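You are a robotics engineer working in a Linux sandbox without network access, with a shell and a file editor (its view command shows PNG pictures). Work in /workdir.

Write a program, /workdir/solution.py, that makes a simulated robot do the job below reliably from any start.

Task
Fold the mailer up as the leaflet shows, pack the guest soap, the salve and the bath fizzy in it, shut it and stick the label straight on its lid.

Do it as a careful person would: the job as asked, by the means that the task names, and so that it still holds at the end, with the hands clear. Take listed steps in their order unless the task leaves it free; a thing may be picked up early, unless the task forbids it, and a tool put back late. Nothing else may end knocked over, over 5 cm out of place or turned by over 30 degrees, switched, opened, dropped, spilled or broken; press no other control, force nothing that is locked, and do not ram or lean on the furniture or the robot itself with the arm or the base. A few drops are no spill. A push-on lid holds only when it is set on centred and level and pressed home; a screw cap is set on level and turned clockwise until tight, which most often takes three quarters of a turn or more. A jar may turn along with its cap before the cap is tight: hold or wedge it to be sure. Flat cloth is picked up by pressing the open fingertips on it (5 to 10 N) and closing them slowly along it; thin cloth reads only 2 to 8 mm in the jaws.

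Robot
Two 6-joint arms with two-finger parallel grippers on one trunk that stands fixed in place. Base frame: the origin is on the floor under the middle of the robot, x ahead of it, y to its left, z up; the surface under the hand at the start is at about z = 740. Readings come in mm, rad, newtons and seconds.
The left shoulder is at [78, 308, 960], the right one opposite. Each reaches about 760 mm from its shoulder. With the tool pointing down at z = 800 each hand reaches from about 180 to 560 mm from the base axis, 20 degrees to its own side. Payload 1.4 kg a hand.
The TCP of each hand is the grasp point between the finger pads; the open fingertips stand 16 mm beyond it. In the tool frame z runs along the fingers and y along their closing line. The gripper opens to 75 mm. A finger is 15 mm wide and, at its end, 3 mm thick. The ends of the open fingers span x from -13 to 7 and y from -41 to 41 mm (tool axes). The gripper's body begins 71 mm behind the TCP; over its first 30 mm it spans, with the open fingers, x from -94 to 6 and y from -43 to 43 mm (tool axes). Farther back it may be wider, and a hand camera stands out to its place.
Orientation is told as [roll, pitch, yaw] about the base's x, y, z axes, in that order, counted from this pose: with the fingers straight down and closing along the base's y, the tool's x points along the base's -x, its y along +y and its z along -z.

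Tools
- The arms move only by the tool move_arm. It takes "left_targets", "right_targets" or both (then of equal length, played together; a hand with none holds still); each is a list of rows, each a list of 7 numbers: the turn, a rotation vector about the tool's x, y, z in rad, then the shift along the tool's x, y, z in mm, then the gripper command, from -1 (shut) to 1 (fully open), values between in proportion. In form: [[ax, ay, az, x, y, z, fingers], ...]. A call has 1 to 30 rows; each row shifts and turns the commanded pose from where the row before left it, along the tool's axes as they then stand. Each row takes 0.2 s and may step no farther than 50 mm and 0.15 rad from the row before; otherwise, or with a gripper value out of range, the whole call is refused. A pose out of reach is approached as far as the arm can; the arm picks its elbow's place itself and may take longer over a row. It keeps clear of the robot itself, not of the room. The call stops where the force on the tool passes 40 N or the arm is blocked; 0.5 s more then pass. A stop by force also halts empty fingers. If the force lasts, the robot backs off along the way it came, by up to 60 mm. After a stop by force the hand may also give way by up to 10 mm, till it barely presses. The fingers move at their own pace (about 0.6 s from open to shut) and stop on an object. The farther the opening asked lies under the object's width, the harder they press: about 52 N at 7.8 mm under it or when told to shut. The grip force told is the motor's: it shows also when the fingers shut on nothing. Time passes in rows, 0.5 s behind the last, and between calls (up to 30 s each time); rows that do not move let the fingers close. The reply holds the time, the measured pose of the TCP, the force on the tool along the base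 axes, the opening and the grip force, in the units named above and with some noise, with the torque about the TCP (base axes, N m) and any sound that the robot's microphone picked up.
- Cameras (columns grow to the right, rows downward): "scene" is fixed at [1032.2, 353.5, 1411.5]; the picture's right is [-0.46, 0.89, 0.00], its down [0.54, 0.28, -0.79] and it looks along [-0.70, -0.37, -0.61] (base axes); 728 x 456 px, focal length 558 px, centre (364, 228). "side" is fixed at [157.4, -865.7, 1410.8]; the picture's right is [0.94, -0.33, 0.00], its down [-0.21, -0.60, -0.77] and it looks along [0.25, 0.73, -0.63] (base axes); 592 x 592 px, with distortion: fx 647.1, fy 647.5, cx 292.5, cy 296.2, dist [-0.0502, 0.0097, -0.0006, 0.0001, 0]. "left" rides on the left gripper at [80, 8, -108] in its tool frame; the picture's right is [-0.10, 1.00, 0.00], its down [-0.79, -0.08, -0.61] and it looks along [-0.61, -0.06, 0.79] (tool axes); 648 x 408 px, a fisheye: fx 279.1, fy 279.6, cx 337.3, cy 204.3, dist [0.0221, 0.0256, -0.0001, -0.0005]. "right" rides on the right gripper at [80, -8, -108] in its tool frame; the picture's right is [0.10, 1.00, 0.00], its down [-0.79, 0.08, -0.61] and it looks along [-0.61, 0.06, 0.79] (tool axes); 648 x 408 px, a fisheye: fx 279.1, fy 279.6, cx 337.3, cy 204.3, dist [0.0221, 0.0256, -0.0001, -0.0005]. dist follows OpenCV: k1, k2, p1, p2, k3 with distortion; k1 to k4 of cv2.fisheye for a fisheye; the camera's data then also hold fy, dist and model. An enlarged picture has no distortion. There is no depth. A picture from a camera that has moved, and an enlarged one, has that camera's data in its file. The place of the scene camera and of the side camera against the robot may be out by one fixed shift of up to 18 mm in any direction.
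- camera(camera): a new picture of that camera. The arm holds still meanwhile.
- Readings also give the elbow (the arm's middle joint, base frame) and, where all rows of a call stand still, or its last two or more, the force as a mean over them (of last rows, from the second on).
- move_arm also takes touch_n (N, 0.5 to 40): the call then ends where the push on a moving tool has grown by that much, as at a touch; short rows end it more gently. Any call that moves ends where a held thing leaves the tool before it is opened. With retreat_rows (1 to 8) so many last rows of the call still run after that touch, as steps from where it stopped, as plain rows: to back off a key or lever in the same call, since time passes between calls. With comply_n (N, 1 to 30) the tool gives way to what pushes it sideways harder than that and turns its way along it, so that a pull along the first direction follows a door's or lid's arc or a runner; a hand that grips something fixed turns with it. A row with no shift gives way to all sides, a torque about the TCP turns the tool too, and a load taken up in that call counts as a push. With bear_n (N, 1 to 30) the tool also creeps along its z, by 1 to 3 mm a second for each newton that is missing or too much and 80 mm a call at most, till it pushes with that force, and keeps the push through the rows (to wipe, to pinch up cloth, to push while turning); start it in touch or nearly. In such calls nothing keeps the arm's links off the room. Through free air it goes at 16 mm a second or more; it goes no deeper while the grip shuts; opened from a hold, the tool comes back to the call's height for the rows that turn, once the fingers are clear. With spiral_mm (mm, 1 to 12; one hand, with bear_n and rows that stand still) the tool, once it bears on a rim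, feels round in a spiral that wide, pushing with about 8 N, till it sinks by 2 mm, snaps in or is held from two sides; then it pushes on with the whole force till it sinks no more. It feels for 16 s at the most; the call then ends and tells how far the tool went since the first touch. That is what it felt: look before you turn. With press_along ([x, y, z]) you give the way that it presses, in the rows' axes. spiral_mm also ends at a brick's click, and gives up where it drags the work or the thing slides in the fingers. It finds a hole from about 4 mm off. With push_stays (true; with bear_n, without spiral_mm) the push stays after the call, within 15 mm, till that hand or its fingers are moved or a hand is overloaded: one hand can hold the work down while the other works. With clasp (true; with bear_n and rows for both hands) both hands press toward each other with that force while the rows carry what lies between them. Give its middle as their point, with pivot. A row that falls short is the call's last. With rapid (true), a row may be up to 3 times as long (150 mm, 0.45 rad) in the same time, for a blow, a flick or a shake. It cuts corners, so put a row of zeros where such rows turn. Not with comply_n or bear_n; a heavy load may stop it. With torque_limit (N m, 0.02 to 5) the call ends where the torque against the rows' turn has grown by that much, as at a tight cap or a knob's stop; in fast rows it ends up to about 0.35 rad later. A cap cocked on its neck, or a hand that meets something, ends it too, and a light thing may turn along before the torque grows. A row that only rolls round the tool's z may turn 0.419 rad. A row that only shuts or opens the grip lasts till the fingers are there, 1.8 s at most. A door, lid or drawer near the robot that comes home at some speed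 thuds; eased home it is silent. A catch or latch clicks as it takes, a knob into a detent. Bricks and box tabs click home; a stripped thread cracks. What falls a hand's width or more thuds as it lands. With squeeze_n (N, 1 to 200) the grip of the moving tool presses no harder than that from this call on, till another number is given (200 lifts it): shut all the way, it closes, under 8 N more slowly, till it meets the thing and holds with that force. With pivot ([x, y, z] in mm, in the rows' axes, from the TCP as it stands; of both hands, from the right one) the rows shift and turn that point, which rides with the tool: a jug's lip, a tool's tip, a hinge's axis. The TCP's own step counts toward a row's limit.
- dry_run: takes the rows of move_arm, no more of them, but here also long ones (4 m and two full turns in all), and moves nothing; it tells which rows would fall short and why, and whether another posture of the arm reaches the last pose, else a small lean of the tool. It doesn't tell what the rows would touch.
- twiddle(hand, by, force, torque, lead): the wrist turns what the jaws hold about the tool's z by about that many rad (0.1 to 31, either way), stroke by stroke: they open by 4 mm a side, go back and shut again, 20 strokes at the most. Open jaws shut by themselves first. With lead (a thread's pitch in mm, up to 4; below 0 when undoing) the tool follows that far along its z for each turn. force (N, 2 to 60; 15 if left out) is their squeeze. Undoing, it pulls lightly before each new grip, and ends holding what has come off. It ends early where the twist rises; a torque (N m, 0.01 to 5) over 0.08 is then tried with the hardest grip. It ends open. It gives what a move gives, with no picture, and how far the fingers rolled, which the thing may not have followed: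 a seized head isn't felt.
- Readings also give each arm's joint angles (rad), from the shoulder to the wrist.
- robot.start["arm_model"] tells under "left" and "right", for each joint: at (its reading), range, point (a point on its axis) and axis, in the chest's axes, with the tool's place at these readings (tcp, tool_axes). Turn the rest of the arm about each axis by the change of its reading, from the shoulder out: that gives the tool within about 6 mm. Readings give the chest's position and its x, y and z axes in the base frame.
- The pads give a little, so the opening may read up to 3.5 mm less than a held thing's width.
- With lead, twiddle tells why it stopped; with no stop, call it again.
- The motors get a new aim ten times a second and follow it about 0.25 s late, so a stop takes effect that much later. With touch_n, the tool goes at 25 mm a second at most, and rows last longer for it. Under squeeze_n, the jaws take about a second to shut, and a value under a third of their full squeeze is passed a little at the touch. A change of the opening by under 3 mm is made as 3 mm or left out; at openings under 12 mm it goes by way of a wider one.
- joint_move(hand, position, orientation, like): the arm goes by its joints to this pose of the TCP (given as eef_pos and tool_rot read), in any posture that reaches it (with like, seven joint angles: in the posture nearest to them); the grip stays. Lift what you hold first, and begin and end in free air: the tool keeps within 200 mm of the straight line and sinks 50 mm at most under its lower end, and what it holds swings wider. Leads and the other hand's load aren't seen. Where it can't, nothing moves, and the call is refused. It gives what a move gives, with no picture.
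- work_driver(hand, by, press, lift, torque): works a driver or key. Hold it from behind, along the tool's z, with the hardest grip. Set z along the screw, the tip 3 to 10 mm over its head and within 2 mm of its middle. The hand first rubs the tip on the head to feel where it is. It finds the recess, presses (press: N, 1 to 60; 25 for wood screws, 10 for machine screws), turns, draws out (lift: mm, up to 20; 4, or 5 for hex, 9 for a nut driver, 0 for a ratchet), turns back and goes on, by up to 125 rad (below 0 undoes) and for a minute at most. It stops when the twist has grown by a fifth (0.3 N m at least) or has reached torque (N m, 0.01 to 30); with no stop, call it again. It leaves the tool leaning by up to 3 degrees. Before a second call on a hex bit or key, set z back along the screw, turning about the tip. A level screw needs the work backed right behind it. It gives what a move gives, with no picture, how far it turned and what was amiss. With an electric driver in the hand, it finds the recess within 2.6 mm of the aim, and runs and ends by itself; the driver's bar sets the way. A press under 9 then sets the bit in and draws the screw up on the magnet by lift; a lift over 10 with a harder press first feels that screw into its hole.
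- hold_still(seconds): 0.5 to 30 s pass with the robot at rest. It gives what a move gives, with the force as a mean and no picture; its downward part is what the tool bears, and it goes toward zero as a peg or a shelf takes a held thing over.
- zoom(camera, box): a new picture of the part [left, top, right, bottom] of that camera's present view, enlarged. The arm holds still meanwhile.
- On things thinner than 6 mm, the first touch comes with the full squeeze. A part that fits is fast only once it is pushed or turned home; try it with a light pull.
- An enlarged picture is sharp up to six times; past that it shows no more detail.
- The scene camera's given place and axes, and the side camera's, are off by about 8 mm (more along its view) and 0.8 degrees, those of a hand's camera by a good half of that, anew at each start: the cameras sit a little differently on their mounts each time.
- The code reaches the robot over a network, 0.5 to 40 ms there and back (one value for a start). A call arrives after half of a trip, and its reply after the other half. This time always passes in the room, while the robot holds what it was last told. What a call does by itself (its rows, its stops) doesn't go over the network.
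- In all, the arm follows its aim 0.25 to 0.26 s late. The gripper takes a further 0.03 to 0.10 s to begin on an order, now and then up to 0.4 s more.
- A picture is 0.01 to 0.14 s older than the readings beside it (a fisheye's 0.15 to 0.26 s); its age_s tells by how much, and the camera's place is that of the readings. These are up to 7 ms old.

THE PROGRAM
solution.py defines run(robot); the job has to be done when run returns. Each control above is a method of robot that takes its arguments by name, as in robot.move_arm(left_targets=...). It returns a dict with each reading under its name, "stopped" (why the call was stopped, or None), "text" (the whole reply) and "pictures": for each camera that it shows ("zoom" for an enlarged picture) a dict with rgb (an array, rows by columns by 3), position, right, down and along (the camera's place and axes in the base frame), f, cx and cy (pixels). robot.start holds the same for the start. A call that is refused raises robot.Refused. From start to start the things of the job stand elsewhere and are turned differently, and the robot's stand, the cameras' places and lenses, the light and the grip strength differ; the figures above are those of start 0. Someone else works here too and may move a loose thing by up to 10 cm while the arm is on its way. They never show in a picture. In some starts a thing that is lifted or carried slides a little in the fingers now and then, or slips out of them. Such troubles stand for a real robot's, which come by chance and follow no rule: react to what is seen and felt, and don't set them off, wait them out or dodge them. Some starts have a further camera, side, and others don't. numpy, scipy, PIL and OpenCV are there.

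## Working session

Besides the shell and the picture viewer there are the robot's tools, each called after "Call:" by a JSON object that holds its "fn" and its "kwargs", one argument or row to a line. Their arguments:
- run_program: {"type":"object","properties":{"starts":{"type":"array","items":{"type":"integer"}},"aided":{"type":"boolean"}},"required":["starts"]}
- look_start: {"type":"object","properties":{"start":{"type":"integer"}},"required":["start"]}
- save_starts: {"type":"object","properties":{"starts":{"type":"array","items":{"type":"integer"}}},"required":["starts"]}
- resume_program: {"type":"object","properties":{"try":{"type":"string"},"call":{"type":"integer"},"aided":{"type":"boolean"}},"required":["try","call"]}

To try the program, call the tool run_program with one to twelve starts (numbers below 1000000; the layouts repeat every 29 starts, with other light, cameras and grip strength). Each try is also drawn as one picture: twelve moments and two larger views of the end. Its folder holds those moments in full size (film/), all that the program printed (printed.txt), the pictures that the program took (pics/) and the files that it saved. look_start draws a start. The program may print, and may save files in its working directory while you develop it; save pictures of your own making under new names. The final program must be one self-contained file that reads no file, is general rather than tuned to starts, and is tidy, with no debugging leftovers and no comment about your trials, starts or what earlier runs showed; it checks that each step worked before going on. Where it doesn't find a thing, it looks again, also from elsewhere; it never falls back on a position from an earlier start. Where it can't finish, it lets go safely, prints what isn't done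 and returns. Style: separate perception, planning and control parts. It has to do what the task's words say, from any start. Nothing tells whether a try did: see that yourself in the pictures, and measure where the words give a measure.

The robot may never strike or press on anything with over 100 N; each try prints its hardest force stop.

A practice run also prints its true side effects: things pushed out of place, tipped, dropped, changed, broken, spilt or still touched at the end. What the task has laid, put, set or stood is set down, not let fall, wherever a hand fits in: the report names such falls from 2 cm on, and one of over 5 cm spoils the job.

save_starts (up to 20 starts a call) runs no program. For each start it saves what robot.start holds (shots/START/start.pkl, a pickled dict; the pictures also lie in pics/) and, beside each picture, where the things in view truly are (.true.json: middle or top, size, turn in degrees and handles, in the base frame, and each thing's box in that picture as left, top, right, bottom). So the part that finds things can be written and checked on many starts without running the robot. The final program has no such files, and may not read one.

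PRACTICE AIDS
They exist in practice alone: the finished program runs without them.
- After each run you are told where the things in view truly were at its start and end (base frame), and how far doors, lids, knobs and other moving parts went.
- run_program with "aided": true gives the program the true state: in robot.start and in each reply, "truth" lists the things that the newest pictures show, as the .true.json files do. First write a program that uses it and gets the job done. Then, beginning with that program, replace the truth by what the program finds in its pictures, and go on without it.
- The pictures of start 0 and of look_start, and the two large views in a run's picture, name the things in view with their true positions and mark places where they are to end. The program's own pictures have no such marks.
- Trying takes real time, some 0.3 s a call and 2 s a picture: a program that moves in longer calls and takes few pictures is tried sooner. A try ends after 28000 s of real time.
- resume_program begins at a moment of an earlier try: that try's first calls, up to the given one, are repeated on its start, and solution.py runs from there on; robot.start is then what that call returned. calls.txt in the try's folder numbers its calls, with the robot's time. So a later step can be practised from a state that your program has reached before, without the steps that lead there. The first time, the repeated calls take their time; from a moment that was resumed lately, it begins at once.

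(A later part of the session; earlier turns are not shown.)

Call:
{"fn": "run_program", "kwargs": {
  "starts": [174,175,176,177,178,179,180,181,182,183,184,185]
}}

```text
start 174: the program ran to its end; ended at 960 s after 642 calls; force stops 0; side effects: none; picture: runs/117_start174/film.png
truly, at the start (base frame, mm): mailer middle [312.0, -195.0, 741.0], turned -70.0 degrees; guest soap middle [507.0, 251.0, 757.0], turned 5.0 degrees; mailer inside top [316.0, -193.0, 743.0], turned -70.0 degrees; salve middle [477.0, 180.0, 756.0], turned -3.0 degrees; bath fizzy middle [545.0, 135.0, 756.0], turned -178.0 degrees; label middle [348.0, -520.0, 815.0], turned -123.0 degrees; body wash bottle middle [268.0, 568.0, 1155.0], turned -3.0 degrees; body lotion bottle middle [267.0, 564.0, 842.0], turned 1.0 degrees; mailer back wall middle [393.0, -166.0, 741.0], turned to -0.0 degrees (shut 90.0, open 0.0); mailer front wall middle [232.0, -223.0, 741.0], turned to 0.0 degrees (shut 90.0, open 0.0); mailer right outer wall middle [355.0, -315.0, 741.0], turned to -0.0 degrees (shut 90.0, open 0.0); body lotion bottle middle [384.0, 561.0, 842.0], turned -2.0 degrees; body wash bottle middle [385.0, 572.0, 1155.0], turned 0.0 degrees; mailer right back ear middle [432.0, -279.0, 741.0], turned to 0.0 degrees (shut 90.0, open 0.0); mailer right front ear middle [273.0, -336.0, 741.0], turned to -0.0 degrees (shut 90.0, open 0.0); mailer right wall top middle [366.0, -345.0, 741.0], turned to 0.0 degrees (shut 90.0, open 0.0)
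truly, at the end (base frame, mm): mailer middle [377.0, -39.0, 741.0], turned -90.0 degrees; label middle [374.0, -59.0, 799.0], turned -90.0 degrees; mailer right wall top middle [377.0, -134.0, 800.0], turned to 89.8 degrees (shut 90.0, open 0.0); mailer right outer wall middle [377.0, -137.0, 771.0], turned to 89.5 degrees (shut 90.0, open 0.0); mailer right lid wing middle [378.0, -125.0, 776.0], turned to 92.3 degrees (shut 90.0, open 0.0); mailer right inner wall middle [377.0, -130.0, 771.0], turned to 89.5 degrees (shut 90.0, open 0.0); mailer right back ear middle [408.0, -134.0, 769.0], turned to 89.5 degrees (shut 90.0, open 0.0); body lotion bottle middle [267.0, 564.0, 842.0], turned 1.0 degrees; body wash bottle middle [268.0, 568.0, 1155.0], turned -3.0 degrees; body lotion bottle middle [384.0, 561.0, 842.0], turned -2.0 degrees; body wash bottle middle [385.0, 572.0, 1155.0], turned 0.0 degrees; mailer left wall top middle [377.0, 56.0, 800.0], turned to 80.6 degrees (shut 90.0, open 0.0); label feeder middle [380.0, -540.0, 777.0], turned -123.0 degrees; mailer lid middle [378.0, -39.0, 797.0], turned to 91.1 degrees (shut 90.0, open 0.0); body lotion bottle middle [149.0, 566.0, 842.0], turned 0.0 degrees; mailer front wall middle [320.0, -39.0, 770.0], turned to 89.1 degrees (shut 90.0, open 0.0)
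truly, parts that move: mailer back wall turns from 90 (shut) to 0 (open) degrees: -0 at the start, -0 to 91.3 on the way, 91.3 at the end; mailer front wall turns from 90 (shut) to 0 (open) degrees: 0 at the start, 0 to 96.9 on the way, 89.1 at the end; mailer right outer wall turns from 90 (shut) to 0 (open) degrees: -0 at the start, -8.1 to 90.4 on the way, 89.5 at the end; mailer right back ear turns from 90 (shut) to 0 (open) degrees: 0 at the start, -0.1 to 135.6 on the way, 89.5 at the end; mailer right front ear turns from 90 (shut) to 0 (open) degrees: -0 at the start, -0 to 158.2 on the way, 89.5 at the end; mailer right wall top turns from 90 (shut) to 0 (open) degrees: 0 at the start, -2.1 to 99.2 on the way, 89.8 at the end; mailer right inner wall turns from 90 (shut) to 0 (open) degrees: 0 at the start, -1 to 105.5 on the way, 89.5 at the end; mailer left wall top turns from 90 (shut) to 0 (open) degrees: 0 at the start, -1.9 to 99.1 on the way, 80.6 at the end
Done.

start 175: the program ran to its end; ended at 924 s after 617 calls; force stops 0; side effects: none; picture: runs/117_start175/film.png
truly, at the start (base frame, mm): mailer middle [418.0, -62.0, 741.0], turned -76.0 degrees; guest soap middle [462.0, 316.0, 757.0], turned 133.0 degrees; mailer inside top [422.0, -61.0, 743.0], turned -76.0 degrees; salve middle [537.0, 336.0, 756.0], turned 125.0 degrees; bath fizzy middle [530.0, 417.0, 756.0], turned -50.0 degrees; label middle [507.0, -433.0, 815.0], turned -101.0 degrees; body lotion bottle middle [249.0, 666.0, 842.0], turned 0.0 degrees; body lotion bottle middle [367.0, 664.0, 842.0], turned 1.0 degrees; body lotion bottle middle [309.0, 706.0, 842.0], turned 7.0 degrees; body wash bottle middle [249.0, 668.0, 1155.0], turned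 3.0 degrees; body wash bottle middle [368.0, 668.0, 1155.0], turned -3.0 degrees; body lotion bottle middle [132.0, 661.0, 842.0], turned 1.0 degrees; body lotion bottle middle [426.0, 706.0, 842.0], turned 4.0 degrees; body lotion bottle middle [483.0, 661.0, 842.0], turned -2.0 degrees; body wash bottle middle [191.0, 713.0, 1155.0], turned 1.0 degrees; label feeder middle [544.0, -441.0, 777.0], turned -101.0 degrees
truly, at the end (base frame, mm): mailer middle [377.0, -3.0, 741.0], turned -92.0 degrees; label middle [378.0, -24.0, 799.0], turned -91.0 degrees; mailer left wall top middle [380.0, 92.0, 800.0], turned to 81.1 degrees (shut 90.0, open 0.0); mailer right wall top middle [375.0, -98.0, 800.0], turned to 81.2 degrees (shut 90.0, open 0.0); mailer left front ear middle [348.0, 93.0, 770.0], turned to 89.5 degrees (shut 90.0, open 0.0); mailer left outer wall middle [380.0, 96.0, 771.0], turned to 89.6 degrees (shut 90.0, open 0.0); mailer right front ear middle [343.0, -97.0, 770.0], turned to 89.5 degrees (shut 90.0, open 0.0); mailer right outer wall middle [374.0, -101.0, 771.0], turned to 89.6 degrees (shut 90.0, open 0.0); mailer left inner wall middle [380.0, 88.0, 772.0], turned to 98.1 degrees (shut 90.0, open 0.0); mailer left lid wing middle [380.0, 84.0, 776.0], turned to 90.8 degrees (shut 90.0, open 0.0); mailer right inner wall middle [375.0, -94.0, 772.0], turned to 98.0 degrees (shut 90.0, open 0.0); mailer right lid wing middle [375.0, -89.0, 776.0], turned to 91.2 degrees (shut 90.0, open 0.0); gift order tray middle [504.0, 352.0, 747.0], turned 130.0 degrees; label feeder middle [544.0, -441.0, 777.0], turned -101.0 degrees; mailer lid middle [377.0, -3.0, 797.0], turned to 91.1 degrees (shut 90.0, open 0.0); mailer front wall middle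 [320.0, -1.0, 770.0], turned to 89.1 degrees (shut 90.0, open 0.0)
truly, parts that move: mailer right front ear turns from 90 (shut) to 0 (open) degrees: -0 at the start, -0 to 154.4 on the way, 89.5 at the end; mailer right inner wall turns from 90 (shut) to 0 (open) degrees: 0 at the start, -0.9 to 105 on the way, 98 at the end; mailer right wall top turns from 90 (shut) to 0 (open) degrees: 0 at the start, -1.5 to 98.5 on the way, 81.2 at the end; mailer right outer wall turns from 90 (shut) to 0 (open) degrees: -0 at the start, -5.3 to 90.4 on the way, 89.6 at the end; mailer left inner wall turns from 90 (shut) to 0 (open) degrees: 0 at the start, -0.9 to 109.2 on the way, 98.1 at the end; mailer front wall turns from 90 (shut) to 0 (open) degrees: 0 at the start, 0 to 98.4 on the way, 89.1 at the end; mailer left wall top turns from 90 (shut) to 0 (open) degrees: 0 at the start, -1.4 to 99.3 on the way, 81.1 at the end; mailer left outer wall turns from 90 (shut) to 0 (open) degrees: -0 at the start, -4.9 to 90.4 on the way, 89.6 at the end
Done.

start 176: the program ran to its end; ended at 973 s after 635 calls; force stops 0; side effects: none; picture: runs/117_start176/film.png
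truly, at the start (base frame, mm): mailer middle [387.0, -167.0, 741.0], turned -59.0 degrees; guest soap middle [347.0, 208.0, 757.0], turned 61.0 degrees; mailer inside top [390.0, -165.0, 743.0], turned -59.0 degrees; salve middle [388.0, 142.0, 756.0], turned 53.0 degrees; bath fizzy middle [463.0, 173.0, 756.0], turned -122.0 degrees; label middle [478.0, -509.0, 815.0], turned -128.0 degrees; mailer front wall middle [314.0, -211.0, 741.0], turned to 0.0 degrees (shut 90.0, open 0.0); mailer left inner wall middle [287.0, -3.0, 741.0], turned to 0.0 degrees (shut 90.0, open 0.0); mailer left wall top middle [303.0, -30.0, 741.0], turned to 0.0 degrees (shut 90.0, open 0.0); mailer right front ear middle [377.0, -313.0, 741.0], turned to -0.0 degrees (shut 90.0, open 0.0); mailer left outer wall middle [320.0, -58.0, 741.0], turned to -0.0 degrees (shut 90.0, open 0.0); mailer right outer wall middle [453.0, -276.0, 741.0], turned to -0.0 degrees (shut 90.0, open 0.0); mailer left front ear middle [252.0, -108.0, 741.0], turned to -0.0 degrees (shut 90.0, open 0.0); mailer left back ear middle [396.0, -21.0, 741.0], turned to 0.0 degrees (shut 90.0, open 0.0); mailer back wall middle [460.0, -122.0, 741.0], turned to -0.0 degrees (shut 90.0, open 0.0); mailer right wall top middle [470.0, -303.0, 741.0], turned to 0.0 degrees (shut 90.0, open 0.0)
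truly, at the end (base frame, mm): mailer middle [392.0, -75.0, 741.0], turned -85.0 degrees; label middle [397.0, -96.0, 799.0], turned -85.0 degrees; mailer right wall top middle [400.0, -170.0, 800.0], turned to 81.4 degrees (shut 90.0, open 0.0); mailer right front ear middle [368.0, -172.0, 770.0], turned to 89.5 degrees (shut 90.0, open 0.0); body lotion bottle middle [317.0, 514.0, 842.0], turned 1.0 degrees; mailer right outer wall middle [400.0, -173.0, 771.0], turned to 89.6 degrees (shut 90.0, open 0.0); body wash bottle middle [318.0, 518.0, 1155.0], turned -3.0 degrees; mailer right lid wing middle [399.0, -161.0, 776.0], turned to 91.2 degrees (shut 90.0, open 0.0); mailer right inner wall middle [399.0, -166.0, 772.0], turned to 97.8 degrees (shut 90.0, open 0.0); gift order tray middle [409.0, 205.0, 747.0], turned 70.0 degrees; body lotion bottle middle [199.0, 516.0, 842.0], turned 0.0 degrees; body wash bottle middle [199.0, 517.0, 1155.0], turned 3.0 degrees; body lotion bottle middle [434.0, 511.0, 842.0], turned -2.0 degrees; body lotion bottle middle [260.0, 556.0, 842.0], turned 7.0 degrees; body wash bottle middle [435.0, 522.0, 1155.0], turned 0.0 degrees; body wash bottle middle [259.0, 563.0, 1155.0], turned -1.0 degrees
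truly, parts that move: mailer front wall turns from 90 (shut) to 0 (open) degrees: 0 at the start, 0 to 97.1 on the way, 89.2 at the end; mailer left inner wall turns from 90 (shut) to 0 (open) degrees: 0 at the start, -0.9 to 109.8 on the way, 97.9 at the end; mailer left wall top turns from 90 (shut) to 0 (open) degrees: 0 at the start, -1.4 to 99.2 on the way, 81.3 at the end; mailer right front ear turns from 90 (shut) to 0 (open) degrees: -0 at the start, -0 to 157.3 on the way, 89.5 at the end; mailer left outer wall turns from 90 (shut) to 0 (open) degrees: -0 at the start, -5.3 to 90.4 on the way, 89.6 at the end; mailer right outer wall turns from 90 (shut) to 0 (open) degrees: -0 at the start, -5.3 to 90.4 on the way, 89.6 at the end; mailer left front ear turns from 90 (shut) to 0 (open) degrees: -0 at the start, -0 to 140.7 on the way, 89.5 at the end; mailer left back ear turns from 90 (shut) to 0 (open) degrees: 0 at the start, 0 to 124.2 on the way, 89.5 at the end
Done.

start 177: the program ran to its end; ended at 899 s after 595 calls; force stops 0; side effects: none; picture: runs/117_start177/film.png
truly, at the start (base frame, mm): mailer middle [417.0, -44.0, 741.0], turned -102.0 degrees; guest soap middle [525.0, 282.0, 757.0], turned 115.0 degrees; mailer inside top [420.0, -45.0, 743.0], turned -102.0 degrees; salve middle [602.0, 278.0, 756.0], turned 107.0 degrees; bath fizzy middle [620.0, 357.0, 756.0], turned -68.0 degrees; label middle [502.0, -438.0, 815.0], turned -72.0 degrees; mailer front wall middle [333.0, -27.0, 741.0], turned to 0.0 degrees (shut 90.0, open 0.0); mailer right front ear middle [310.0, -144.0, 741.0], turned to -0.0 degrees (shut 90.0, open 0.0); body wash bottle middle [249.0, 667.0, 1155.0], turned 3.0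 degrees; body lotion bottle middle [249.0, 666.0, 842.0], turned 0.0 degrees; body lotion bottle middle [132.0, 661.0, 842.0], turned 1.0 degrees; mailer right outer wall middle [391.0, -169.0, 741.0], turned to -0.0 degrees (shut 90.0, open 0.0); mailer left front ear middle [358.0, 90.0, 741.0], turned to -0.0 degrees (shut 90.0, open 0.0); body wash bottle middle [133.0, 669.0, 1155.0], turned 0.0 degrees; body lotion bottle middle [367.0, 664.0, 842.0], turned 1.0 degrees; body wash bottle middle [368.0, 668.0, 1155.0], turned -3.0 degrees
truly, at the end (base frame, mm): mailer middle [391.0, -7.0, 741.0], turned -85.0 degrees; label middle [390.0, -31.0, 799.0], turned -84.0 degrees; mailer right wall top middle [399.0, -101.0, 800.0], turned to 81.0 degrees (shut 90.0, open 0.0); mailer left wall top middle [382.0, 88.0, 800.0], turned to 81.0 degrees (shut 90.0, open 0.0); mailer right outer wall middle [400.0, -105.0, 771.0], turned to 89.6 degrees (shut 90.0, open 0.0); mailer left front ear middle [350.0, 85.0, 770.0], turned to 89.5 degrees (shut 90.0, open 0.0); mailer left outer wall middle [382.0, 92.0, 771.0], turned to 89.6 degrees (shut 90.0, open 0.0); mailer right inner wall middle [399.0, -98.0, 772.0], turned to 98.2 degrees (shut 90.0, open 0.0); mailer right lid wing middle [399.0, -93.0, 776.0], turned to 90.0 degrees (shut 90.0, open 0.0); mailer left inner wall middle [383.0, 84.0, 772.0], turned to 98.2 degrees (shut 90.0, open 0.0); mailer left lid wing middle [383.0, 81.0, 776.0], turned to 89.0 degrees (shut 90.0, open 0.0); label feeder middle [538.0, -426.0, 777.0], turned -72.0 degrees; mailer front wall middle [334.0, -12.0, 770.0], turned to 89.2 degrees (shut 90.0, open 0.0); gift order tray middle [576.0, 303.0, 747.0], turned 112.0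 degrees; mailer lid middle [391.0, -7.0, 797.0], turned to 91.2 degrees (shut 90.0, open 0.0); mailer tuck flap middle [337.0, -11.0, 769.0], turned to 88.4 degrees (shut 90.0, open 0.0)
truly, parts that move: mailer front wall turns from 90 (shut) to 0 (open) degrees: 0 at the start, 0 to 98 on the way, 89.2 at the end; mailer right front ear turns from 90 (shut) to 0 (open) degrees: -0 at the start, -0 to 156.5 on the way, 89.5 at the end; mailer right outer wall turns from 90 (shut) to 0 (open) degrees: -0 at the start, -4.6 to 90.4 on the way, 89.6 at the end; mailer left front ear turns from 90 (shut) to 0 (open) degrees: -0 at the start, -0 to 146.4 on the way, 89.5 at the end; mailer right inner wall turns from 90 (shut) to 0 (open) degrees: 0 at the start, -0.9 to 109.8 on the way, 98.2 at the end; mailer right wall top turns from 90 (shut) to 0 (open) degrees: 0 at the start, -1.5 to 99.2 on the way, 81 at the end; mailer right back ear turns from 90 (shut) to 0 (open) degrees: 0 at the start, 0 to 137 on the way, 89.5 at the end; mailer left inner wall turns from 90 (shut) to 0 (open) degrees: 0 at the start, -0.9 to 109.9 on the way, 98.2 at the end
Done.

start 178: the program ran to its end; ended at 902 s after 599 calls; force stops 0; side effects: none; picture: runs/117_start178/film.png
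truly, at the start (base frame, mm): mailer middle [323.0, -90.0, 741.0], turned -118.0 degrees; guest soap middle [416.0, 209.0, 757.0], turned 154.0 degrees; mailer inside top [326.0, -92.0, 743.0], turned -118.0 degrees; salve middle [478.0, 255.0, 756.0], turned 146.0 degrees; bath fizzy middle [443.0, 328.0, 756.0], turned -29.0 degrees; label middle [447.0, -443.0, 815.0], turned -106.0 degrees; body lotion bottle middle [199.0, 566.0, 842.0], turned 0.0 degrees; body lotion bottle middle [317.0, 564.0, 842.0], turned 1.0 degrees; body lotion bottle middle [260.0, 606.0, 842.0], turned 7.0 degrees; body wash bottle middle [318.0, 568.0, 1155.0], turned -3.0 degrees; body lotion bottle middle [377.0, 606.0, 842.0], turned 4.0 degrees; body lotion bottle middle [82.0, 561.0, 842.0], turned 1.0 degrees; body lotion bottle middle [434.0, 561.0, 842.0], turned -2.0 degrees; mailer right outer wall middle [262.0, -202.0, 741.0], turned to -0.0 degrees (shut 90.0, open 0.0); mailer right back ear middle [340.0, -235.0, 741.0], turned to 0.0 degrees (shut 90.0, open 0.0); mailer back wall middle [398.0, -130.0, 741.0], turned to -0.0 degrees (shut 90.0, open 0.0)
truly, at the end (base frame, mm): mailer middle [384.0, 13.0, 741.0], turned -95.0 degrees; label middle [389.0, -9.0, 799.0], turned -95.0 degrees; mailer left wall top middle [392.0, 108.0, 800.0], turned to 81.3 degrees (shut 90.0, open 0.0); gift order tray middle [465.0, 280.0, 747.0], turned 165.0 degrees; mailer left outer wall middle [392.0, 111.0, 771.0], turned to 89.6 degrees (shut 90.0, open 0.0); body lotion bottle middle [317.0, 564.0, 842.0], turned 1.0 degrees; mailer left inner wall middle [392.0, 104.0, 772.0], turned to 97.9 degrees (shut 90.0, open 0.0); mailer left lid wing middle [392.0, 99.0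, 776.0], turned to 90.1 degrees (shut 90.0, open 0.0); mailer right wall top middle [377.0, -82.0, 800.0], turned to 80.8 degrees (shut 90.0, open 0.0); body wash bottle middle [318.0, 568.0, 1155.0], turned -3.0 degrees; mailer left back ear middle [423.0, 105.0, 769.0], turned to 89.5 degrees (shut 90.0, open 0.0); label feeder middle [483.0, -454.0, 777.0], turned -106.0 degrees; body lotion bottle middle [199.0, 566.0, 842.0], turned 0.0 degrees; mailer right outer wall middle [376.0, -85.0, 771.0], turned to 89.6 degrees (shut 90.0, open 0.0); mailer right inner wall middle [377.0, -78.0, 772.0], turned to 98.4 degrees (shut 90.0, open 0.0); mailer right lid wing middle [378.0, -73.0, 776.0], turned to 91.4 degrees (shut 90.0, open 0.0)
truly, parts that move: mailer right outer wall turns from 90 (shut) to 0 (open) degrees: -0 at the start, -7.4 to 90.4 on the way, 89.6 at the end; mailer right back ear turns from 90 (shut) to 0 (open) degrees: 0 at the start, 0 to 138.2 on the way, 89.5 at the end; mailer back wall turns from 90 (shut) to 0 (open) degrees: -0 at the start, -0 to 91.3 on the way, 91.2 at the end; mailer right inner wall turns from 90 (shut) to 0 (open) degrees: 0 at the start, -1.1 to 109.8 on the way, 98.4 at the end; mailer right wall top turns from 90 (shut) to 0 (open) degrees: 0 at the start, -1.7 to 96.6 on the way, 80.8 at the end; mailer right lid wing turns from 90 (shut) to 0 (open) degrees: 0 at the start, -10.3 to 169.6 on the way, 91.4 at the end; mailer right front ear turns from 90 (shut) to 0 (open) degrees: -0 at the start, -0 to 158.5 on the way, 89.5 at the end; mailer left outer wall turns from 90 (shut) to 0 (open) degrees: -0 at the start, -8.8 to 90.4 on the way, 89.6 at the end
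Done.

start 179: the program ran to its end; ended at 904 s after 598 calls; force stops 0; side effects: none; picture: runs/117_start179/film.png
truly, at the start (base frame, mm): mailer middle [437.0, -54.0, 741.0], turned -107.0 degrees; guest soap middle [399.0, 266.0, 757.0], turned 135.0 degrees; mailer inside top [441.0, -55.0, 743.0], turned -107.0 degrees; salve middle [473.0, 288.0, 756.0], turned 127.0 degrees; bath fizzy middle [464.0, 369.0, 756.0], turned -48.0 degrees; label middle [568.0, -396.0, 815.0], turned -124.0 degrees; gift order tray middle [440.0, 303.0, 747.0], turned 132.0 degrees; mailer right front ear middle [323.0, -144.0, 741.0], turned to -0.0 degrees (shut 90.0, open 0.0); mailer front wall middle [356.0, -29.0, 741.0], turned to 0.0 degrees (shut 90.0, open 0.0); mailer left front ear middle [391.0, 85.0, 741.0], turned to -0.0 degrees (shut 90.0, open 0.0); mailer right outer wall middle [401.0, -176.0, 741.0], turned to -0.0 degrees (shut 90.0, open 0.0); mailer left inner wall middle [492.0, 130.0, 741.0], turned to 0.0 degrees (shut 90.0, open 0.0); mailer right wall top middle [392.0, -207.0, 741.0], turned to 0.0 degrees (shut 90.0, open 0.0); mailer left wall top middle [483.0, 100.0, 741.0], turned to 0.0 degrees (shut 90.0, open 0.0); mailer right inner wall middle [383.0, -237.0, 741.0], turned to 0.0 degrees (shut 90.0, open 0.0); mailer left outer wall middle [474.0, 69.0, 741.0], turned to -0.0 degrees (shut 90.0, open 0.0)
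truly, at the end (base frame, mm): mailer middle [379.0, -7.0, 741.0], turned -91.0 degrees; label middle [377.0, -31.0, 799.0], turned -89.0 degrees; gift order tray middle [440.0, 303.0, 747.0], turned 132.0 degrees; mailer right wall top middle [377.0, -102.0, 800.0], turned to 80.4 degrees (shut 90.0, open 0.0); mailer left wall top middle [381.0, 88.0, 800.0], turned to 80.0 degrees (shut 90.0, open 0.0); mailer right outer wall middle [377.0, -105.0, 771.0], turned to 89.6 degrees (shut 90.0, open 0.0); mailer right inner wall middle [377.0, -98.0, 772.0], turned to 98.8 degrees (shut 90.0, open 0.0); mailer right lid wing middle [377.0, -94.0, 776.0], turned to 90.4 degrees (shut 90.0, open 0.0); mailer left outer wall middle [381.0, 92.0, 771.0], turned to 89.6 degrees (shut 90.0, open 0.0); mailer left inner wall middle [381.0, 85.0, 772.0], turned to 99.2 degrees (shut 90.0, open 0.0); mailer left lid wing middle [381.0, 81.0, 776.0], turned to 89.1 degrees (shut 90.0, open 0.0); body lotion bottle middle [249.0, 616.0, 842.0], turned 0.0 degrees; body wash bottle middle [249.0, 618.0, 1155.0], turned 3.0 degrees; body lotion bottle middle [367.0, 614.0, 842.0], turned 1.0 degrees; body wash bottle middle [368.0, 618.0, 1155.0], turned -3.0 degrees; mailer lid middle [379.0, -7.0, 797.0], turned to 91.1 degrees (shut 90.0, open 0.0)
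truly, parts that move: mailer right front ear turns from 90 (shut) to 0 (open) degrees: -0 at the start, -0 to 159.8 on the way, 89.5 at the end; mailer front wall turns from 90 (shut) to 0 (open) degrees: 0 at the start, 0 to 97.8 on the way, 89.1 at the end; mailer left front ear turns from 90 (shut) to 0 (open) degrees: -0 at the start, -0 to 141.9 on the way, 89.5 at the end; mailer right outer wall turns from 90 (shut) to 0 (open) degrees: -0 at the start, -5.5 to 90.4 on the way, 89.6 at the end; mailer left inner wall turns from 90 (shut) to 0 (open) degrees: 0 at the start, -1.7 to 108.7 on the way, 99.2 at the end; mailer right wall top turns from 90 (shut) to 0 (open) degrees: 0 at the start, -1.5 to 98.6 on the way, 80.4 at the end; mailer left wall top turns from 90 (shut) to 0 (open) degrees: 0 at the start, -2.3 to 99 on the way, 80 at the end; mailer right inner wall turns from 90 (shut) to 0 (open) degrees: 0 at the start, -1 to 110.1 on the way, 98.8 at the end
Done.

start 180: the program ran to its end; ended at 1046 s after 702 calls; force stops 0; side effects: none; picture: runs/117_start180/film.png
truly, at the start (base frame, mm): mailer middle [226.0, -90.0, 741.0], turned -100.0 degrees; guest soap middle [347.0, 340.0, 757.0], turned 126.0 degrees; mailer inside top [230.0, -91.0, 743.0], turned -100.0 degrees; salve middle [423.0, 350.0, 756.0], turned 118.0 degrees; bath fizzy middle [427.0, 431.0, 756.0], turned -57.0 degrees; label middle [388.0, -433.0, 815.0], turned -60.0 degrees; mailer left inner wall middle [259.0, 99.0, 741.0], turned to 0.0 degrees (shut 90.0, open 0.0); mailer back wall middle [311.0, -105.0, 741.0], turned to -0.0 degrees (shut 90.0, open 0.0); gift order tray middle [393.0, 370.0, 747.0], turned 123.0 degrees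; mailer left wall top middle [254.0, 67.0, 741.0], turned to 0.0 degrees (shut 90.0, open 0.0); mailer left back ear middle [330.0, 13.0, 741.0], turned to 0.0 degrees (shut 90.0, open 0.0); mailer left outer wall middle [248.0, 35.0, 741.0], turned to -0.0 degrees (shut 90.0, open 0.0); mailer front wall middle [142.0, -76.0, 741.0], turned to 0.0 degrees (shut 90.0, open 0.0); mailer lid middle [393.0, -119.0, 741.0], turned to -0.0 degrees (shut 90.0, open 0.0); mailer right back ear middle [289.0, -223.0, 741.0], turned to 0.0 degrees (shut 90.0, open 0.0); mailer right outer wall middle [204.0, -216.0, 741.0], turned to -0.0 degrees (shut 90.0, open 0.0)
truly, at the end (base frame, mm): mailer middle [404.0, -1.0, 741.0], turned -82.0 degrees; label middle [407.0, -21.0, 799.0], turned -82.0 degrees; label feeder middle [421.0, -414.0, 777.0], turned -60.0 degrees; gift order tray middle [393.0, 370.0, 747.0], turned 123.0 degrees; mailer left wall top middle [390.0, 93.0, 800.0], turned to 80.1 degrees (shut 90.0, open 0.0); mailer right wall top middle [418.0, -95.0, 800.0], turned to 81.4 degrees (shut 90.0, open 0.0); mailer right front ear middle [386.0, -100.0, 769.0], turned to 89.5 degrees (shut 90.0, open 0.0); mailer left outer wall middle [389.0, 96.0, 771.0], turned to 89.6 degrees (shut 90.0, open 0.0); mailer right outer wall middle [418.0, -98.0, 771.0], turned to 89.6 degrees (shut 90.0, open 0.0); mailer left inner wall middle [390.0, 89.0, 772.0], turned to 99.1 degrees (shut 90.0, open 0.0); mailer left lid wing middle [392.0, 85.0, 776.0], turned to 89.0 degrees (shut 90.0, open 0.0); mailer right inner wall middle [417.0, -91.0, 772.0], turned to 97.8 degrees (shut 90.0, open 0.0); mailer right lid wing middle [417.0, -87.0, 776.0], turned to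 90.0 degrees (shut 90.0, open 0.0); mailer front wall middle [348.0, -9.0, 770.0], turned to 89.4 degrees (shut 90.0, open 0.0); mailer tuck flap middle [351.0, -9.0, 769.0], turned to 88.2 degrees (shut 90.0, open 0.0); mailer lid middle [404.0, -1.0, 797.0], turned to 91.4 degrees (shut 90.0, open 0.0)
truly, parts that move: mailer left inner wall turns from 90 (shut) to 0 (open) degrees: 0 at the start, -0.9 to 110.4 on the way, 99.1 at the end; mailer back wall turns from 90 (shut) to 0 (open) degrees: -0 at the start, -0 to 91.3 on the way, 91 at the end; mailer left wall top turns from 90 (shut) to 0 (open) degrees: 0 at the start, -1.4 to 99.3 on the way, 80.1 at the end; mailer left back ear turns from 90 (shut) to 0 (open) degrees: 0 at the start, 0 to 128.1 on the way, 89.5 at the end; mailer left outer wall turns from 90 (shut) to 0 (open) degrees: -0 at the start, -4.3 to 90.4 on the way, 89.6 at the end; mailer front wall turns from 90 (shut) to 0 (open) degrees: 0 at the start, 0 to 97.7 on the way, 89.4 at the end; mailer lid turns from 90 (shut) to 0 (open) degrees: -0 at the start, -1.8 to 91.4 on the way, 91.4 at the end; mailer right back ear turns from 90 (shut) to 0 (open) degrees: 0 at the start, 0 to 132.4 on the way, 89.5 at the end
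Done.

start 181: the program ran to its end; ended at 926 s after 602 calls; force stops 0; side effects: none; picture: runs/117_start181/film.png
truly, at the start (base frame, mm): mailer middle [421.0, -42.0, 741.0], turned -95.0 degrees; guest soap middle [693.0, 312.0, 757.0], turned -30.0 degrees; mailer inside top [425.0, -43.0, 743.0], turned -95.0 degrees; salve middle [627.0, 271.0, 756.0], turned -38.0 degrees; bath fizzy middle [657.0, 196.0, 756.0], turned 147.0 degrees; label middle [602.0, -473.0, 815.0], turned -65.0 degrees; body lotion bottle middle [299.0, 616.0, 842.0], turned 0.0 degrees; body lotion bottle middle [182.0, 611.0, 842.0], turned 1.0 degrees; mailer right front ear middle [328.0, -155.0, 741.0], turned to -0.0 degrees (shut 90.0, open 0.0); mailer front wall middle [337.0, -36.0, 741.0], turned to 0.0 degrees (shut 90.0, open 0.0); mailer right outer wall middle [411.0, -170.0, 741.0], turned to -0.0 degrees (shut 90.0, open 0.0); mailer right wall top middle [409.0, -202.0, 741.0], turned to 0.0 degrees (shut 90.0, open 0.0); body wash bottle middle [299.0, 618.0, 1155.0], turned 3.0 degrees; body wash bottle middle [183.0, 619.0, 1155.0], turned 0.0 degrees; body lotion bottle middle [359.0, 656.0, 842.0], turned 7.0 degrees; body lotion bottle middle [417.0, 614.0, 842.0], turned 1.0 degrees
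truly, at the end (base frame, mm): mailer middle [384.0, 11.0, 741.0], turned -90.0 degrees; label middle [378.0, -10.0, 799.0], turned -88.0 degrees; mailer left wall top middle [384.0, 106.0, 800.0], turned to 81.1 degrees (shut 90.0, open 0.0); mailer left front ear middle [352.0, 106.0, 770.0], turned to 89.5 degrees (shut 90.0, open 0.0); mailer left outer wall middle [384.0, 109.0, 771.0], turned to 89.6 degrees (shut 90.0, open 0.0); mailer right wall top middle [384.0, -84.0, 800.0], turned to 82.0 degrees (shut 90.0, open 0.0); mailer left inner wall middle [384.0, 102.0, 772.0], turned to 98.1 degrees (shut 90.0, open 0.0); mailer left lid wing middle [384.0, 98.0, 776.0], turned to 89.9 degrees (shut 90.0, open 0.0); mailer right front ear middle [352.0, -84.0, 770.0], turned to 89.5 degrees (shut 90.0, open 0.0); mailer right outer wall middle [384.0, -88.0, 771.0], turned to 89.6 degrees (shut 90.0, open 0.0); mailer right inner wall middle [384.0, -80.0, 772.0], turned to 97.2 degrees (shut 90.0, open 0.0); mailer right lid wing middle [384.0, -76.0, 776.0], turned to 90.8 degrees (shut 90.0, open 0.0); body lotion bottle middle [299.0, 616.0, 842.0], turned 0.0 degrees; body wash bottle middle [299.0, 618.0, 1155.0], turned 3.0 degrees; body lotion bottle middle [182.0, 611.0, 842.0], turned 1.0 degrees; mailer lid middle [384.0, 11.0, 797.0], turned to 91.1 degrees (shut 90.0, open 0.0)
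truly, parts that move: mailer right front ear turns from 90 (shut) to 0 (open) degrees: -0 at the start, -0 to 157.6 on the way, 89.5 at the end; mailer front wall turns from 90 (shut) to 0 (open) degrees: 0 at the start, 0 to 97.3 on the way, 89.1 at the end; mailer right outer wall turns from 90 (shut) to 0 (open) degrees: -0 at the start, -5.5 to 90.4 on the way, 89.6 at the end; mailer right wall top turns from 90 (shut) to 0 (open) degrees: 0 at the start, -1.5 to 98 on the way, 82 at the end; mailer right inner wall turns from 90 (shut) to 0 (open) degrees: 0 at the start, -1 to 101.1 on the way, 97.2 at the end; mailer left inner wall turns from 90 (shut) to 0 (open) degrees: 0 at the start, -0.6 to 109.4 on the way, 98.1 at the end; mailer left front ear turns from 90 (shut) to 0 (open) degrees: -0 at the start, -0 to 138.3 on the way, 89.5 at the end; mailer left wall top turns from 90 (shut) to 0 (open) degrees: 0 at the start, -1 to 99.4 on the way, 81.1 at the end
Done.

start 182: the program ran to its end; ended at 949 s after 634 calls; force stops 0; side effects: none; picture: runs/117_start182/film.png
truly, at the start (base frame, mm): mailer middle [267.0, -109.0, 741.0], turned -61.0 degrees; guest soap middle [313.0, 368.0, 757.0], turned 83.0 degrees; mailer inside top [270.0, -107.0, 743.0], turned -61.0 degrees; salve middle [376.0, 323.0, 756.0], turned 75.0 degrees; bath fizzy middle [434.0, 380.0, 756.0], turned -100.0 degrees; label middle [429.0, -409.0, 815.0], turned -63.0 degrees; mailer back wall middle [342.0, -68.0, 741.0], turned to -0.0 degrees (shut 90.0, open 0.0); mailer right back ear middle [398.0, -174.0, 741.0], turned to 0.0 degrees (shut 90.0, open 0.0); mailer lid middle [416.0, -28.0, 741.0], turned to -0.0 degrees (shut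 90.0, open 0.0); mailer right outer wall middle [328.0, -221.0, 741.0], turned to -0.0 degrees (shut 90.0, open 0.0); mailer front wall middle [192.0, -150.0, 741.0], turned to 0.0 degrees (shut 90.0, open 0.0); mailer left back ear middle [283.0, 36.0, 741.0], turned to 0.0 degrees (shut 90.0, open 0.0); mailer left lid wing middle [364.0, 68.0, 741.0], turned to 0.0 degrees (shut 90.0, open 0.0); mailer left outer wall middle [206.0, 3.0, 741.0], turned to -0.0 degrees (shut 90.0, open 0.0); mailer right lid wing middle [468.0, -122.0, 741.0], turned to 0.0 degrees (shut 90.0, open 0.0); mailer right wall top middle [344.0, -249.0, 741.0], turned to 0.0 degrees (shut 90.0, open 0.0)
truly, at the end (base frame, mm): label middle [388.0, -28.0, 799.0], turned -86.0 degrees; gift order tray middle [368.0, 359.0, 747.0], turned 80.0 degrees; label feeder middle [463.0, -391.0, 777.0], turned -63.0 degrees; mailer right wall top middle [391.0, -100.0, 800.0], turned to 82.2 degrees (shut 90.0, open 0.0); mailer left wall top middle [378.0, 89.0, 800.0], turned to 80.2 degrees (shut 90.0, open 0.0); mailer left front ear middle [346.0, 87.0, 770.0], turned to 89.5 degrees (shut 90.0, open 0.0); mailer right outer wall middle [392.0, -104.0, 771.0], turned to 89.6 degrees (shut 90.0, open 0.0); mailer left outer wall middle [378.0, 93.0, 771.0], turned to 89.6 degrees (shut 90.0, open 0.0); mailer right inner wall middle [391.0, -97.0, 772.0], turned to 97.0 degrees (shut 90.0, open 0.0); mailer right lid wing middle [391.0, -93.0, 776.0], turned to 89.3 degrees (shut 90.0, open 0.0); mailer left inner wall middle [378.0, 86.0, 772.0], turned to 98.9 degrees (shut 90.0, open 0.0); mailer left lid wing middle [379.0, 81.0, 776.0], turned to 89.8 degrees (shut 90.0, open 0.0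); mailer lid middle [385.0, -5.0, 797.0], turned to 91.2 degrees (shut 90.0, open 0.0); mailer front wall middle [328.0, -9.0, 770.0], turned to 89.2 degrees (shut 90.0, open 0.0); mailer tuck flap middle [331.0, -9.0, 769.0], turned to 88.4 degrees (shut 90.0, open 0.0); body lotion bottle middle [333.0, 661.0, 842.0], turned -2.0 degrees
truly, parts that move: mailer back wall turns from 90 (shut) to 0 (open) degrees: -0 at the start, -0 to 91.3 on the way, 91.2 at the end; mailer right back ear turns from 90 (shut) to 0 (open) degrees: 0 at the start, 0 to 135.8 on the way, 89.5 at the end; mailer lid turns from 90 (shut) to 0 (open) degrees: -0 at the start, -2 to 91.3 on the way, 91.2 at the end; mailer right outer wall turns from 90 (shut) to 0 (open) degrees: -0 at the start, -4.2 to 90.4 on the way, 89.6 at the end; mailer front wall turns from 90 (shut) to 0 (open) degrees: 0 at the start, 0 to 98.3 on the way, 89.2 at the end; mailer left back ear turns from 90 (shut) to 0 (open) degrees: 0 at the start, 0 to 130.6 on the way, 89.5 at the end; mailer left lid wing turns from 90 (shut) to 0 (open) degrees: 0 at the start, 0 to 168 on the way, 89.8 at the end; mailer left outer wall turns from 90 (shut) to 0 (open) degrees: -0 at the start, -7.4 to 90.4 on the way, 89.6 at the end
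Done.

start 183: the program ran to its end; ended at 901 s after 618 calls; force stops 0; side effects: none; picture: runs/117_start183/film.png
truly, at the start (base frame, mm): mailer middle [259.0, -78.0, 741.0], turned -107.0 degrees; guest soap middle [397.0, 395.0, 757.0], turned 7.0 degrees; mailer inside top [263.0, -79.0, 743.0], turned -107.0 degrees; salve middle [369.0, 323.0, 756.0], turned -1.0 degrees; bath fizzy middle [438.0, 281.0, 756.0], turned -176.0 degrees; label middle [341.0, -442.0, 815.0], turned -103.0 degrees; mailer left inner wall middle [317.0, 105.0, 741.0], turned to 0.0 degrees (shut 90.0, open 0.0); mailer left wall top middle [307.0, 75.0, 741.0], turned to 0.0 degrees (shut 90.0, open 0.0); gift order tray middle [401.0, 340.0, 747.0], turned 4.0 degrees; mailer back wall middle [341.0, -104.0, 741.0], turned to -0.0 degrees (shut 90.0, open 0.0); mailer front wall middle [178.0, -52.0, 741.0], turned to 0.0 degrees (shut 90.0, open 0.0); mailer left outer wall middle [298.0, 44.0, 741.0], turned to -0.0 degrees (shut 90.0, open 0.0); mailer right outer wall middle [221.0, -199.0, 741.0], turned to -0.0 degrees (shut 90.0, open 0.0); mailer left front ear middle [215.0, 62.0, 741.0], turned to -0.0 degrees (shut 90.0, open 0.0); mailer right back ear middle [304.0, -217.0, 741.0], turned to 0.0 degrees (shut 90.0, open 0.0); mailer right front ear middle [143.0, -167.0, 741.0], turned to -0.0 degrees (shut 90.0, open 0.0)
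truly, at the end (base frame, mm): mailer middle [401.0, -1.0, 741.0], turned -83.0 degrees; label middle [405.0, -22.0, 799.0], turned -83.0 degrees; label feeder middle [378.0, -450.0, 777.0], turned -103.0 degrees; gift order tray middle [401.0, 340.0, 747.0], turned 4.0 degrees; mailer left wall top middle [389.0, 93.0, 800.0], turned to 80.2 degrees (shut 90.0, open 0.0); mailer right wall top middle [413.0, -96.0, 800.0], turned to 80.7 degrees (shut 90.0, open 0.0); mailer right front ear middle [381.0, -100.0, 770.0], turned to 89.5 degrees (shut 90.0, open 0.0); mailer left front ear middle [357.0, 89.0, 770.0], turned to 89.5 degrees (shut 90.0, open 0.0); mailer left outer wall middle [389.0, 96.0, 771.0], turned to 89.6 degrees (shut 90.0, open 0.0); mailer right outer wall middle [413.0, -99.0, 771.0], turned to 89.6 degrees (shut 90.0, open 0.0); mailer left inner wall middle [389.0, 89.0, 772.0], turned to 99.0 degrees (shut 90.0, open 0.0); mailer left lid wing middle [390.0, 85.0, 776.0], turned to 89.0 degrees (shut 90.0, open 0.0); mailer right inner wall middle [412.0, -92.0, 772.0], turned to 98.5 degrees (shut 90.0, open 0.0); mailer right lid wing middle [412.0, -87.0, 776.0], turned to 91.5 degrees (shut 90.0, open 0.0); body lotion bottle middle [267.0, 614.0, 842.0], turned 1.0 degrees; body wash bottle middle [268.0, 618.0, 1155.0], turned -3.0 degrees
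truly, parts that move: mailer left inner wall turns from 90 (shut) to 0 (open) degrees: 0 at the start, -1.6 to 104.8 on the way, 99 at the end; mailer left wall top turns from 90 (shut) to 0 (open) degrees: 0 at the start, -2.2 to 99.2 on the way, 80.2 at the end; mailer back wall turns from 90 (shut) to 0 (open) degrees: -0 at the start, -0 to 91.3 on the way, 91.3 at the end; mailer front wall turns from 90 (shut) to 0 (open) degrees: 0 at the start, 0 to 97.1 on the way, 89.1 at the end; mailer left outer wall turns from 90 (shut) to 0 (open) degrees: -0 at the start, -7 to 90.4 on the way, 89.6 at the end; mailer right outer wall turns from 90 (shut) to 0 (open) degrees: -0 at the start, -6.3 to 90.4 on the way, 89.6 at the end; mailer left front ear turns from 90 (shut) to 0 (open) degrees: -0 at the start, -0 to 143.9 on the way, 89.5 at the end; mailer right back ear turns from 90 (shut) to 0 (open) degrees: 0 at the start, -0.2 to 136.1 on the way, 89.5 at the end
Done.

start 184: the program ran to its end; ended at 862 s after 583 calls; force stops 0; side effects: none; picture: runs/117_start184/film.png
truly, at the start (base frame, mm): mailer middle [268.0, -75.0, 741.0], turned -61.0 degrees; guest soap middle [346.0, 281.0, 757.0], turned 123.0 degrees; mailer inside top [271.0, -73.0, 743.0], turned -61.0 degrees; salve middle [423.0, 288.0, 756.0], turned 115.0 degrees; bath fizzy middle [430.0, 369.0, 756.0], turned -60.0 degrees; label middle [373.0, -353.0, 815.0], turned -110.0 degrees; mailer back wall middle [343.0, -34.0, 741.0], turned to -0.0 degrees (shut 90.0, open 0.0); mailer left lid wing middle [365.0, 102.0, 741.0], turned to 0.0 degrees (shut 90.0, open 0.0); mailer right back ear middle [399.0, -140.0, 741.0], turned to 0.0 degrees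 (shut 90.0, open 0.0); mailer right outer wall middle [329.0, -187.0, 741.0], turned to -0.0 degrees (shut 90.0, open 0.0); mailer right wall top middle [345.0, -215.0, 741.0], turned to 0.0 degrees (shut 90.0, open 0.0); mailer front wall middle [193.0, -117.0, 741.0], turned to 0.0 degrees (shut 90.0, open 0.0); mailer left back ear middle [284.0, 70.0, 741.0], turned to 0.0 degrees (shut 90.0, open 0.0); gift order tray middle [393.0, 309.0, 747.0], turned 120.0 degrees; mailer lid middle [416.0, 6.0, 741.0], turned to -0.0 degrees (shut 90.0, open 0.0); mailer right front ear middle [252.0, -221.0, 741.0], turned to -0.0 degrees (shut 90.0, open 0.0)
truly, at the end (base frame, mm): mailer middle [377.0, -11.0, 741.0], turned -92.0 degrees; label middle [375.0, -31.0, 799.0], turned -91.0 degrees; label feeder middle [409.0, -366.0, 777.0], turned -110.0 degrees; gift order tray middle [393.0, 309.0, 747.0], turned 120.0 degrees; mailer right wall top middle [374.0, -106.0, 800.0], turned to 81.0 degrees (shut 90.0, open 0.0); mailer right front ear middle [342.0, -105.0, 770.0], turned to 89.5 degrees (shut 90.0, open 0.0); mailer right outer wall middle [374.0, -109.0, 771.0], turned to 89.6 degrees (shut 90.0, open 0.0); mailer left wall top middle [380.0, 85.0, 800.0], turned to 80.1 degrees (shut 90.0, open 0.0); mailer right inner wall middle [374.0, -102.0, 772.0], turned to 98.2 degrees (shut 90.0, open 0.0); mailer right lid wing middle [375.0, -97.0, 776.0], turned to 90.3 degrees (shut 90.0, open 0.0); mailer left front ear middle [348.0, 86.0, 770.0], turned to 89.5 degrees (shut 90.0, open 0.0); mailer left outer wall middle [380.0, 88.0, 771.0], turned to 89.6 degrees (shut 90.0, open 0.0); mailer left inner wall middle [380.0, 81.0, 772.0], turned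 to 99.1 degrees (shut 90.0, open 0.0); mailer left lid wing middle [380.0, 77.0, 776.0], turned to 89.2 degrees (shut 90.0, open 0.0); mailer lid middle [377.0, -11.0, 797.0], turned to 91.1 degrees (shut 90.0, open 0.0); mailer front wall middle [320.0, -9.0, 770.0], turned to 89.1 degrees (shut 90.0, open 0.0)
truly, parts that move: mailer back wall turns from 90 (shut) to 0 (open) degrees: -0 at the start, -0 to 91.3 on the way, 91.3 at the end; mailer left lid wing turns from 90 (shut) to 0 (open) degrees: 0 at the start, 0 to 168.1 on the way, 89.2 at the end; mailer right back ear turns from 90 (shut) to 0 (open) degrees: 0 at the start, 0 to 132.7 on the way, 89.5 at the end; mailer right outer wall turns from 90 (shut) to 0 (open) degrees: -0 at the start, -4.3 to 90.4 on the way, 89.6 at the end; mailer right wall top turns from 90 (shut) to 0 (open) degrees: 0 at the start, -1.4 to 99.2 on the way, 81 at the end; mailer front wall turns from 90 (shut) to 0 (open) degrees: 0 at the start, 0 to 97.7 on the way, 89.1 at the end; mailer left back ear turns from 90 (shut) to 0 (open) degrees: 0 at the start, 0 to 124.3 on the way, 89.5 at the end; mailer lid turns from 90 (shut) to 0 (open) degrees: -0 at the start, -2.6 to 91.1 on the way, 91.1 at the end
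Done.

start 185: the program ran to its end; ended at 887 s after 606 calls; force stops 0; side effects: none; picture: runs/117_start185/film.png
truly, at the start (base frame, mm): mailer middle [260.0, -120.0, 741.0], turned -80.0 degrees; guest soap middle [545.0, 231.0, 757.0], turned -123.0 degrees; mailer inside top [264.0, -120.0, 743.0], turned -80.0 degrees; salve middle [507.0, 298.0, 756.0], turned -131.0 degrees; bath fizzy middle [431.0, 272.0, 756.0], turned 54.0 degrees; label middle [359.0, -508.0, 815.0], turned -59.0 degrees; mailer left back ear middle [323.0, 12.0, 741.0], turned to 0.0 degrees (shut 90.0, open 0.0); mailer left inner wall middle [228.0, 69.0, 741.0], turned to 0.0 degrees (shut 90.0, open 0.0); mailer left wall top middle [234.0, 37.0, 741.0], turned to 0.0 degrees (shut 90.0, open 0.0); mailer left lid wing middle [410.0, 15.0, 741.0], turned to 0.0 degrees (shut 90.0, open 0.0); mailer left outer wall middle [239.0, 5.0, 741.0], turned to -0.0 degrees (shut 90.0, open 0.0); mailer front wall middle [176.0, -134.0, 741.0], turned to 0.0 degrees (shut 90.0, open 0.0); mailer back wall middle [345.0, -106.0, 741.0], turned to -0.0 degrees (shut 90.0, open 0.0); mailer left front ear middle [157.0, -16.0, 741.0], turned to -0.0 degrees (shut 90.0, open 0.0); mailer lid middle [427.0, -92.0, 741.0], turned to -0.0 degrees (shut 90.0, open 0.0); mailer right outer wall middle [282.0, -246.0, 741.0], turned to -0.0 degrees (shut 90.0, open 0.0)
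truly, at the end (base frame, mm): mailer middle [405.0, 2.0, 741.0], turned -83.0 degrees; label middle [407.0, -18.0, 799.0], turned -83.0 degrees; label feeder middle [391.0, -489.0, 777.0], turned -59.0 degrees; mailer left wall top middle [393.0, 97.0, 800.0], turned to 80.4 degrees (shut 90.0, open 0.0); mailer right wall top middle [417.0, -92.0, 800.0], turned to 81.4 degrees (shut 90.0, open 0.0); mailer left front ear middle [361.0, 93.0, 770.0], turned to 89.5 degrees (shut 90.0, open 0.0); mailer left outer wall middle [393.0, 100.0, 771.0], turned to 89.6 degrees (shut 90.0, open 0.0); mailer left inner wall middle [393.0, 93.0, 772.0], turned to 98.8 degrees (shut 90.0, open 0.0); mailer left lid wing middle [394.0, 89.0, 776.0], turned to 89.0 degrees (shut 90.0, open 0.0); gift order tray middle [500.0, 263.0, 747.0], turned -126.0 degrees; mailer right outer wall middle [417.0, -95.0, 771.0], turned to 89.6 degrees (shut 90.0, open 0.0); mailer right inner wall middle [416.0, -88.0, 772.0], turned to 97.8 degrees (shut 90.0, open 0.0); mailer right lid wing middle [416.0, -84.0, 776.0], turned to 90.9 degrees (shut 90.0, open 0.0); body lotion bottle middle [267.0, 614.0, 842.0], turned 1.0 degrees; body wash bottle middle [268.0, 618.0, 1155.0], turned -3.0 degrees; body lotion bottle middle [383.0, 611.0, 842.0], turned -2.0 degrees
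truly, parts that move: mailer left back ear turns from 90 (shut) to 0 (open) degrees: 0 at the start, -0.2 to 127.6 on the way, 89.5 at the end; mailer left inner wall turns from 90 (shut) to 0 (open) degrees: 0 at the start, -1.4 to 108.8 on the way, 98.8 at the end; mailer left wall top turns from 90 (shut) to 0 (open) degrees: 0 at the start, -2 to 99.2 on the way, 80.4 at the end; mailer left lid wing turns from 90 (shut) to 0 (open) degrees: 0 at the start, 0 to 155.8 on the way, 89 at the end; mailer left outer wall turns from 90 (shut) to 0 (open) degrees: -0 at the start, -6.3 to 90.4 on the way, 89.6 at the end; mailer front wall turns from 90 (shut) to 0 (open) degrees: 0 at the start, 0 to 95 on the way, 89.1 at the end; mailer back wall turns from 90 (shut) to 0 (open) degrees: -0 at the start, -0 to 91.3 on the way, 91.3 at the end; mailer left front ear turns from 90 (shut) to 0 (open) degrees: -0 at the start, -0 to 142 on the way, 89.5 at the end
Done.
```

```bash
cd /workdir; for d in runs/117_*; do echo ${d:14} $(cat $d/printed.txt | cut -c1-250); done
```

```text
174 Done.
175 Done.
176 Done.
177 Done.
178 Done.
179 Done.
180 Done.
181 Done.
182 Done.
183 Done.
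184 Done.
185 Done.
```

```bash
cd /workdir && cp solution.py tmp/solution_117.py; cp -r src tmp/src_117; python -c "
import cv2
i=cv2.imread('runs/117_start181/film.png'); print(i.shape)"
```

```text
(1000, 1280, 3)
```

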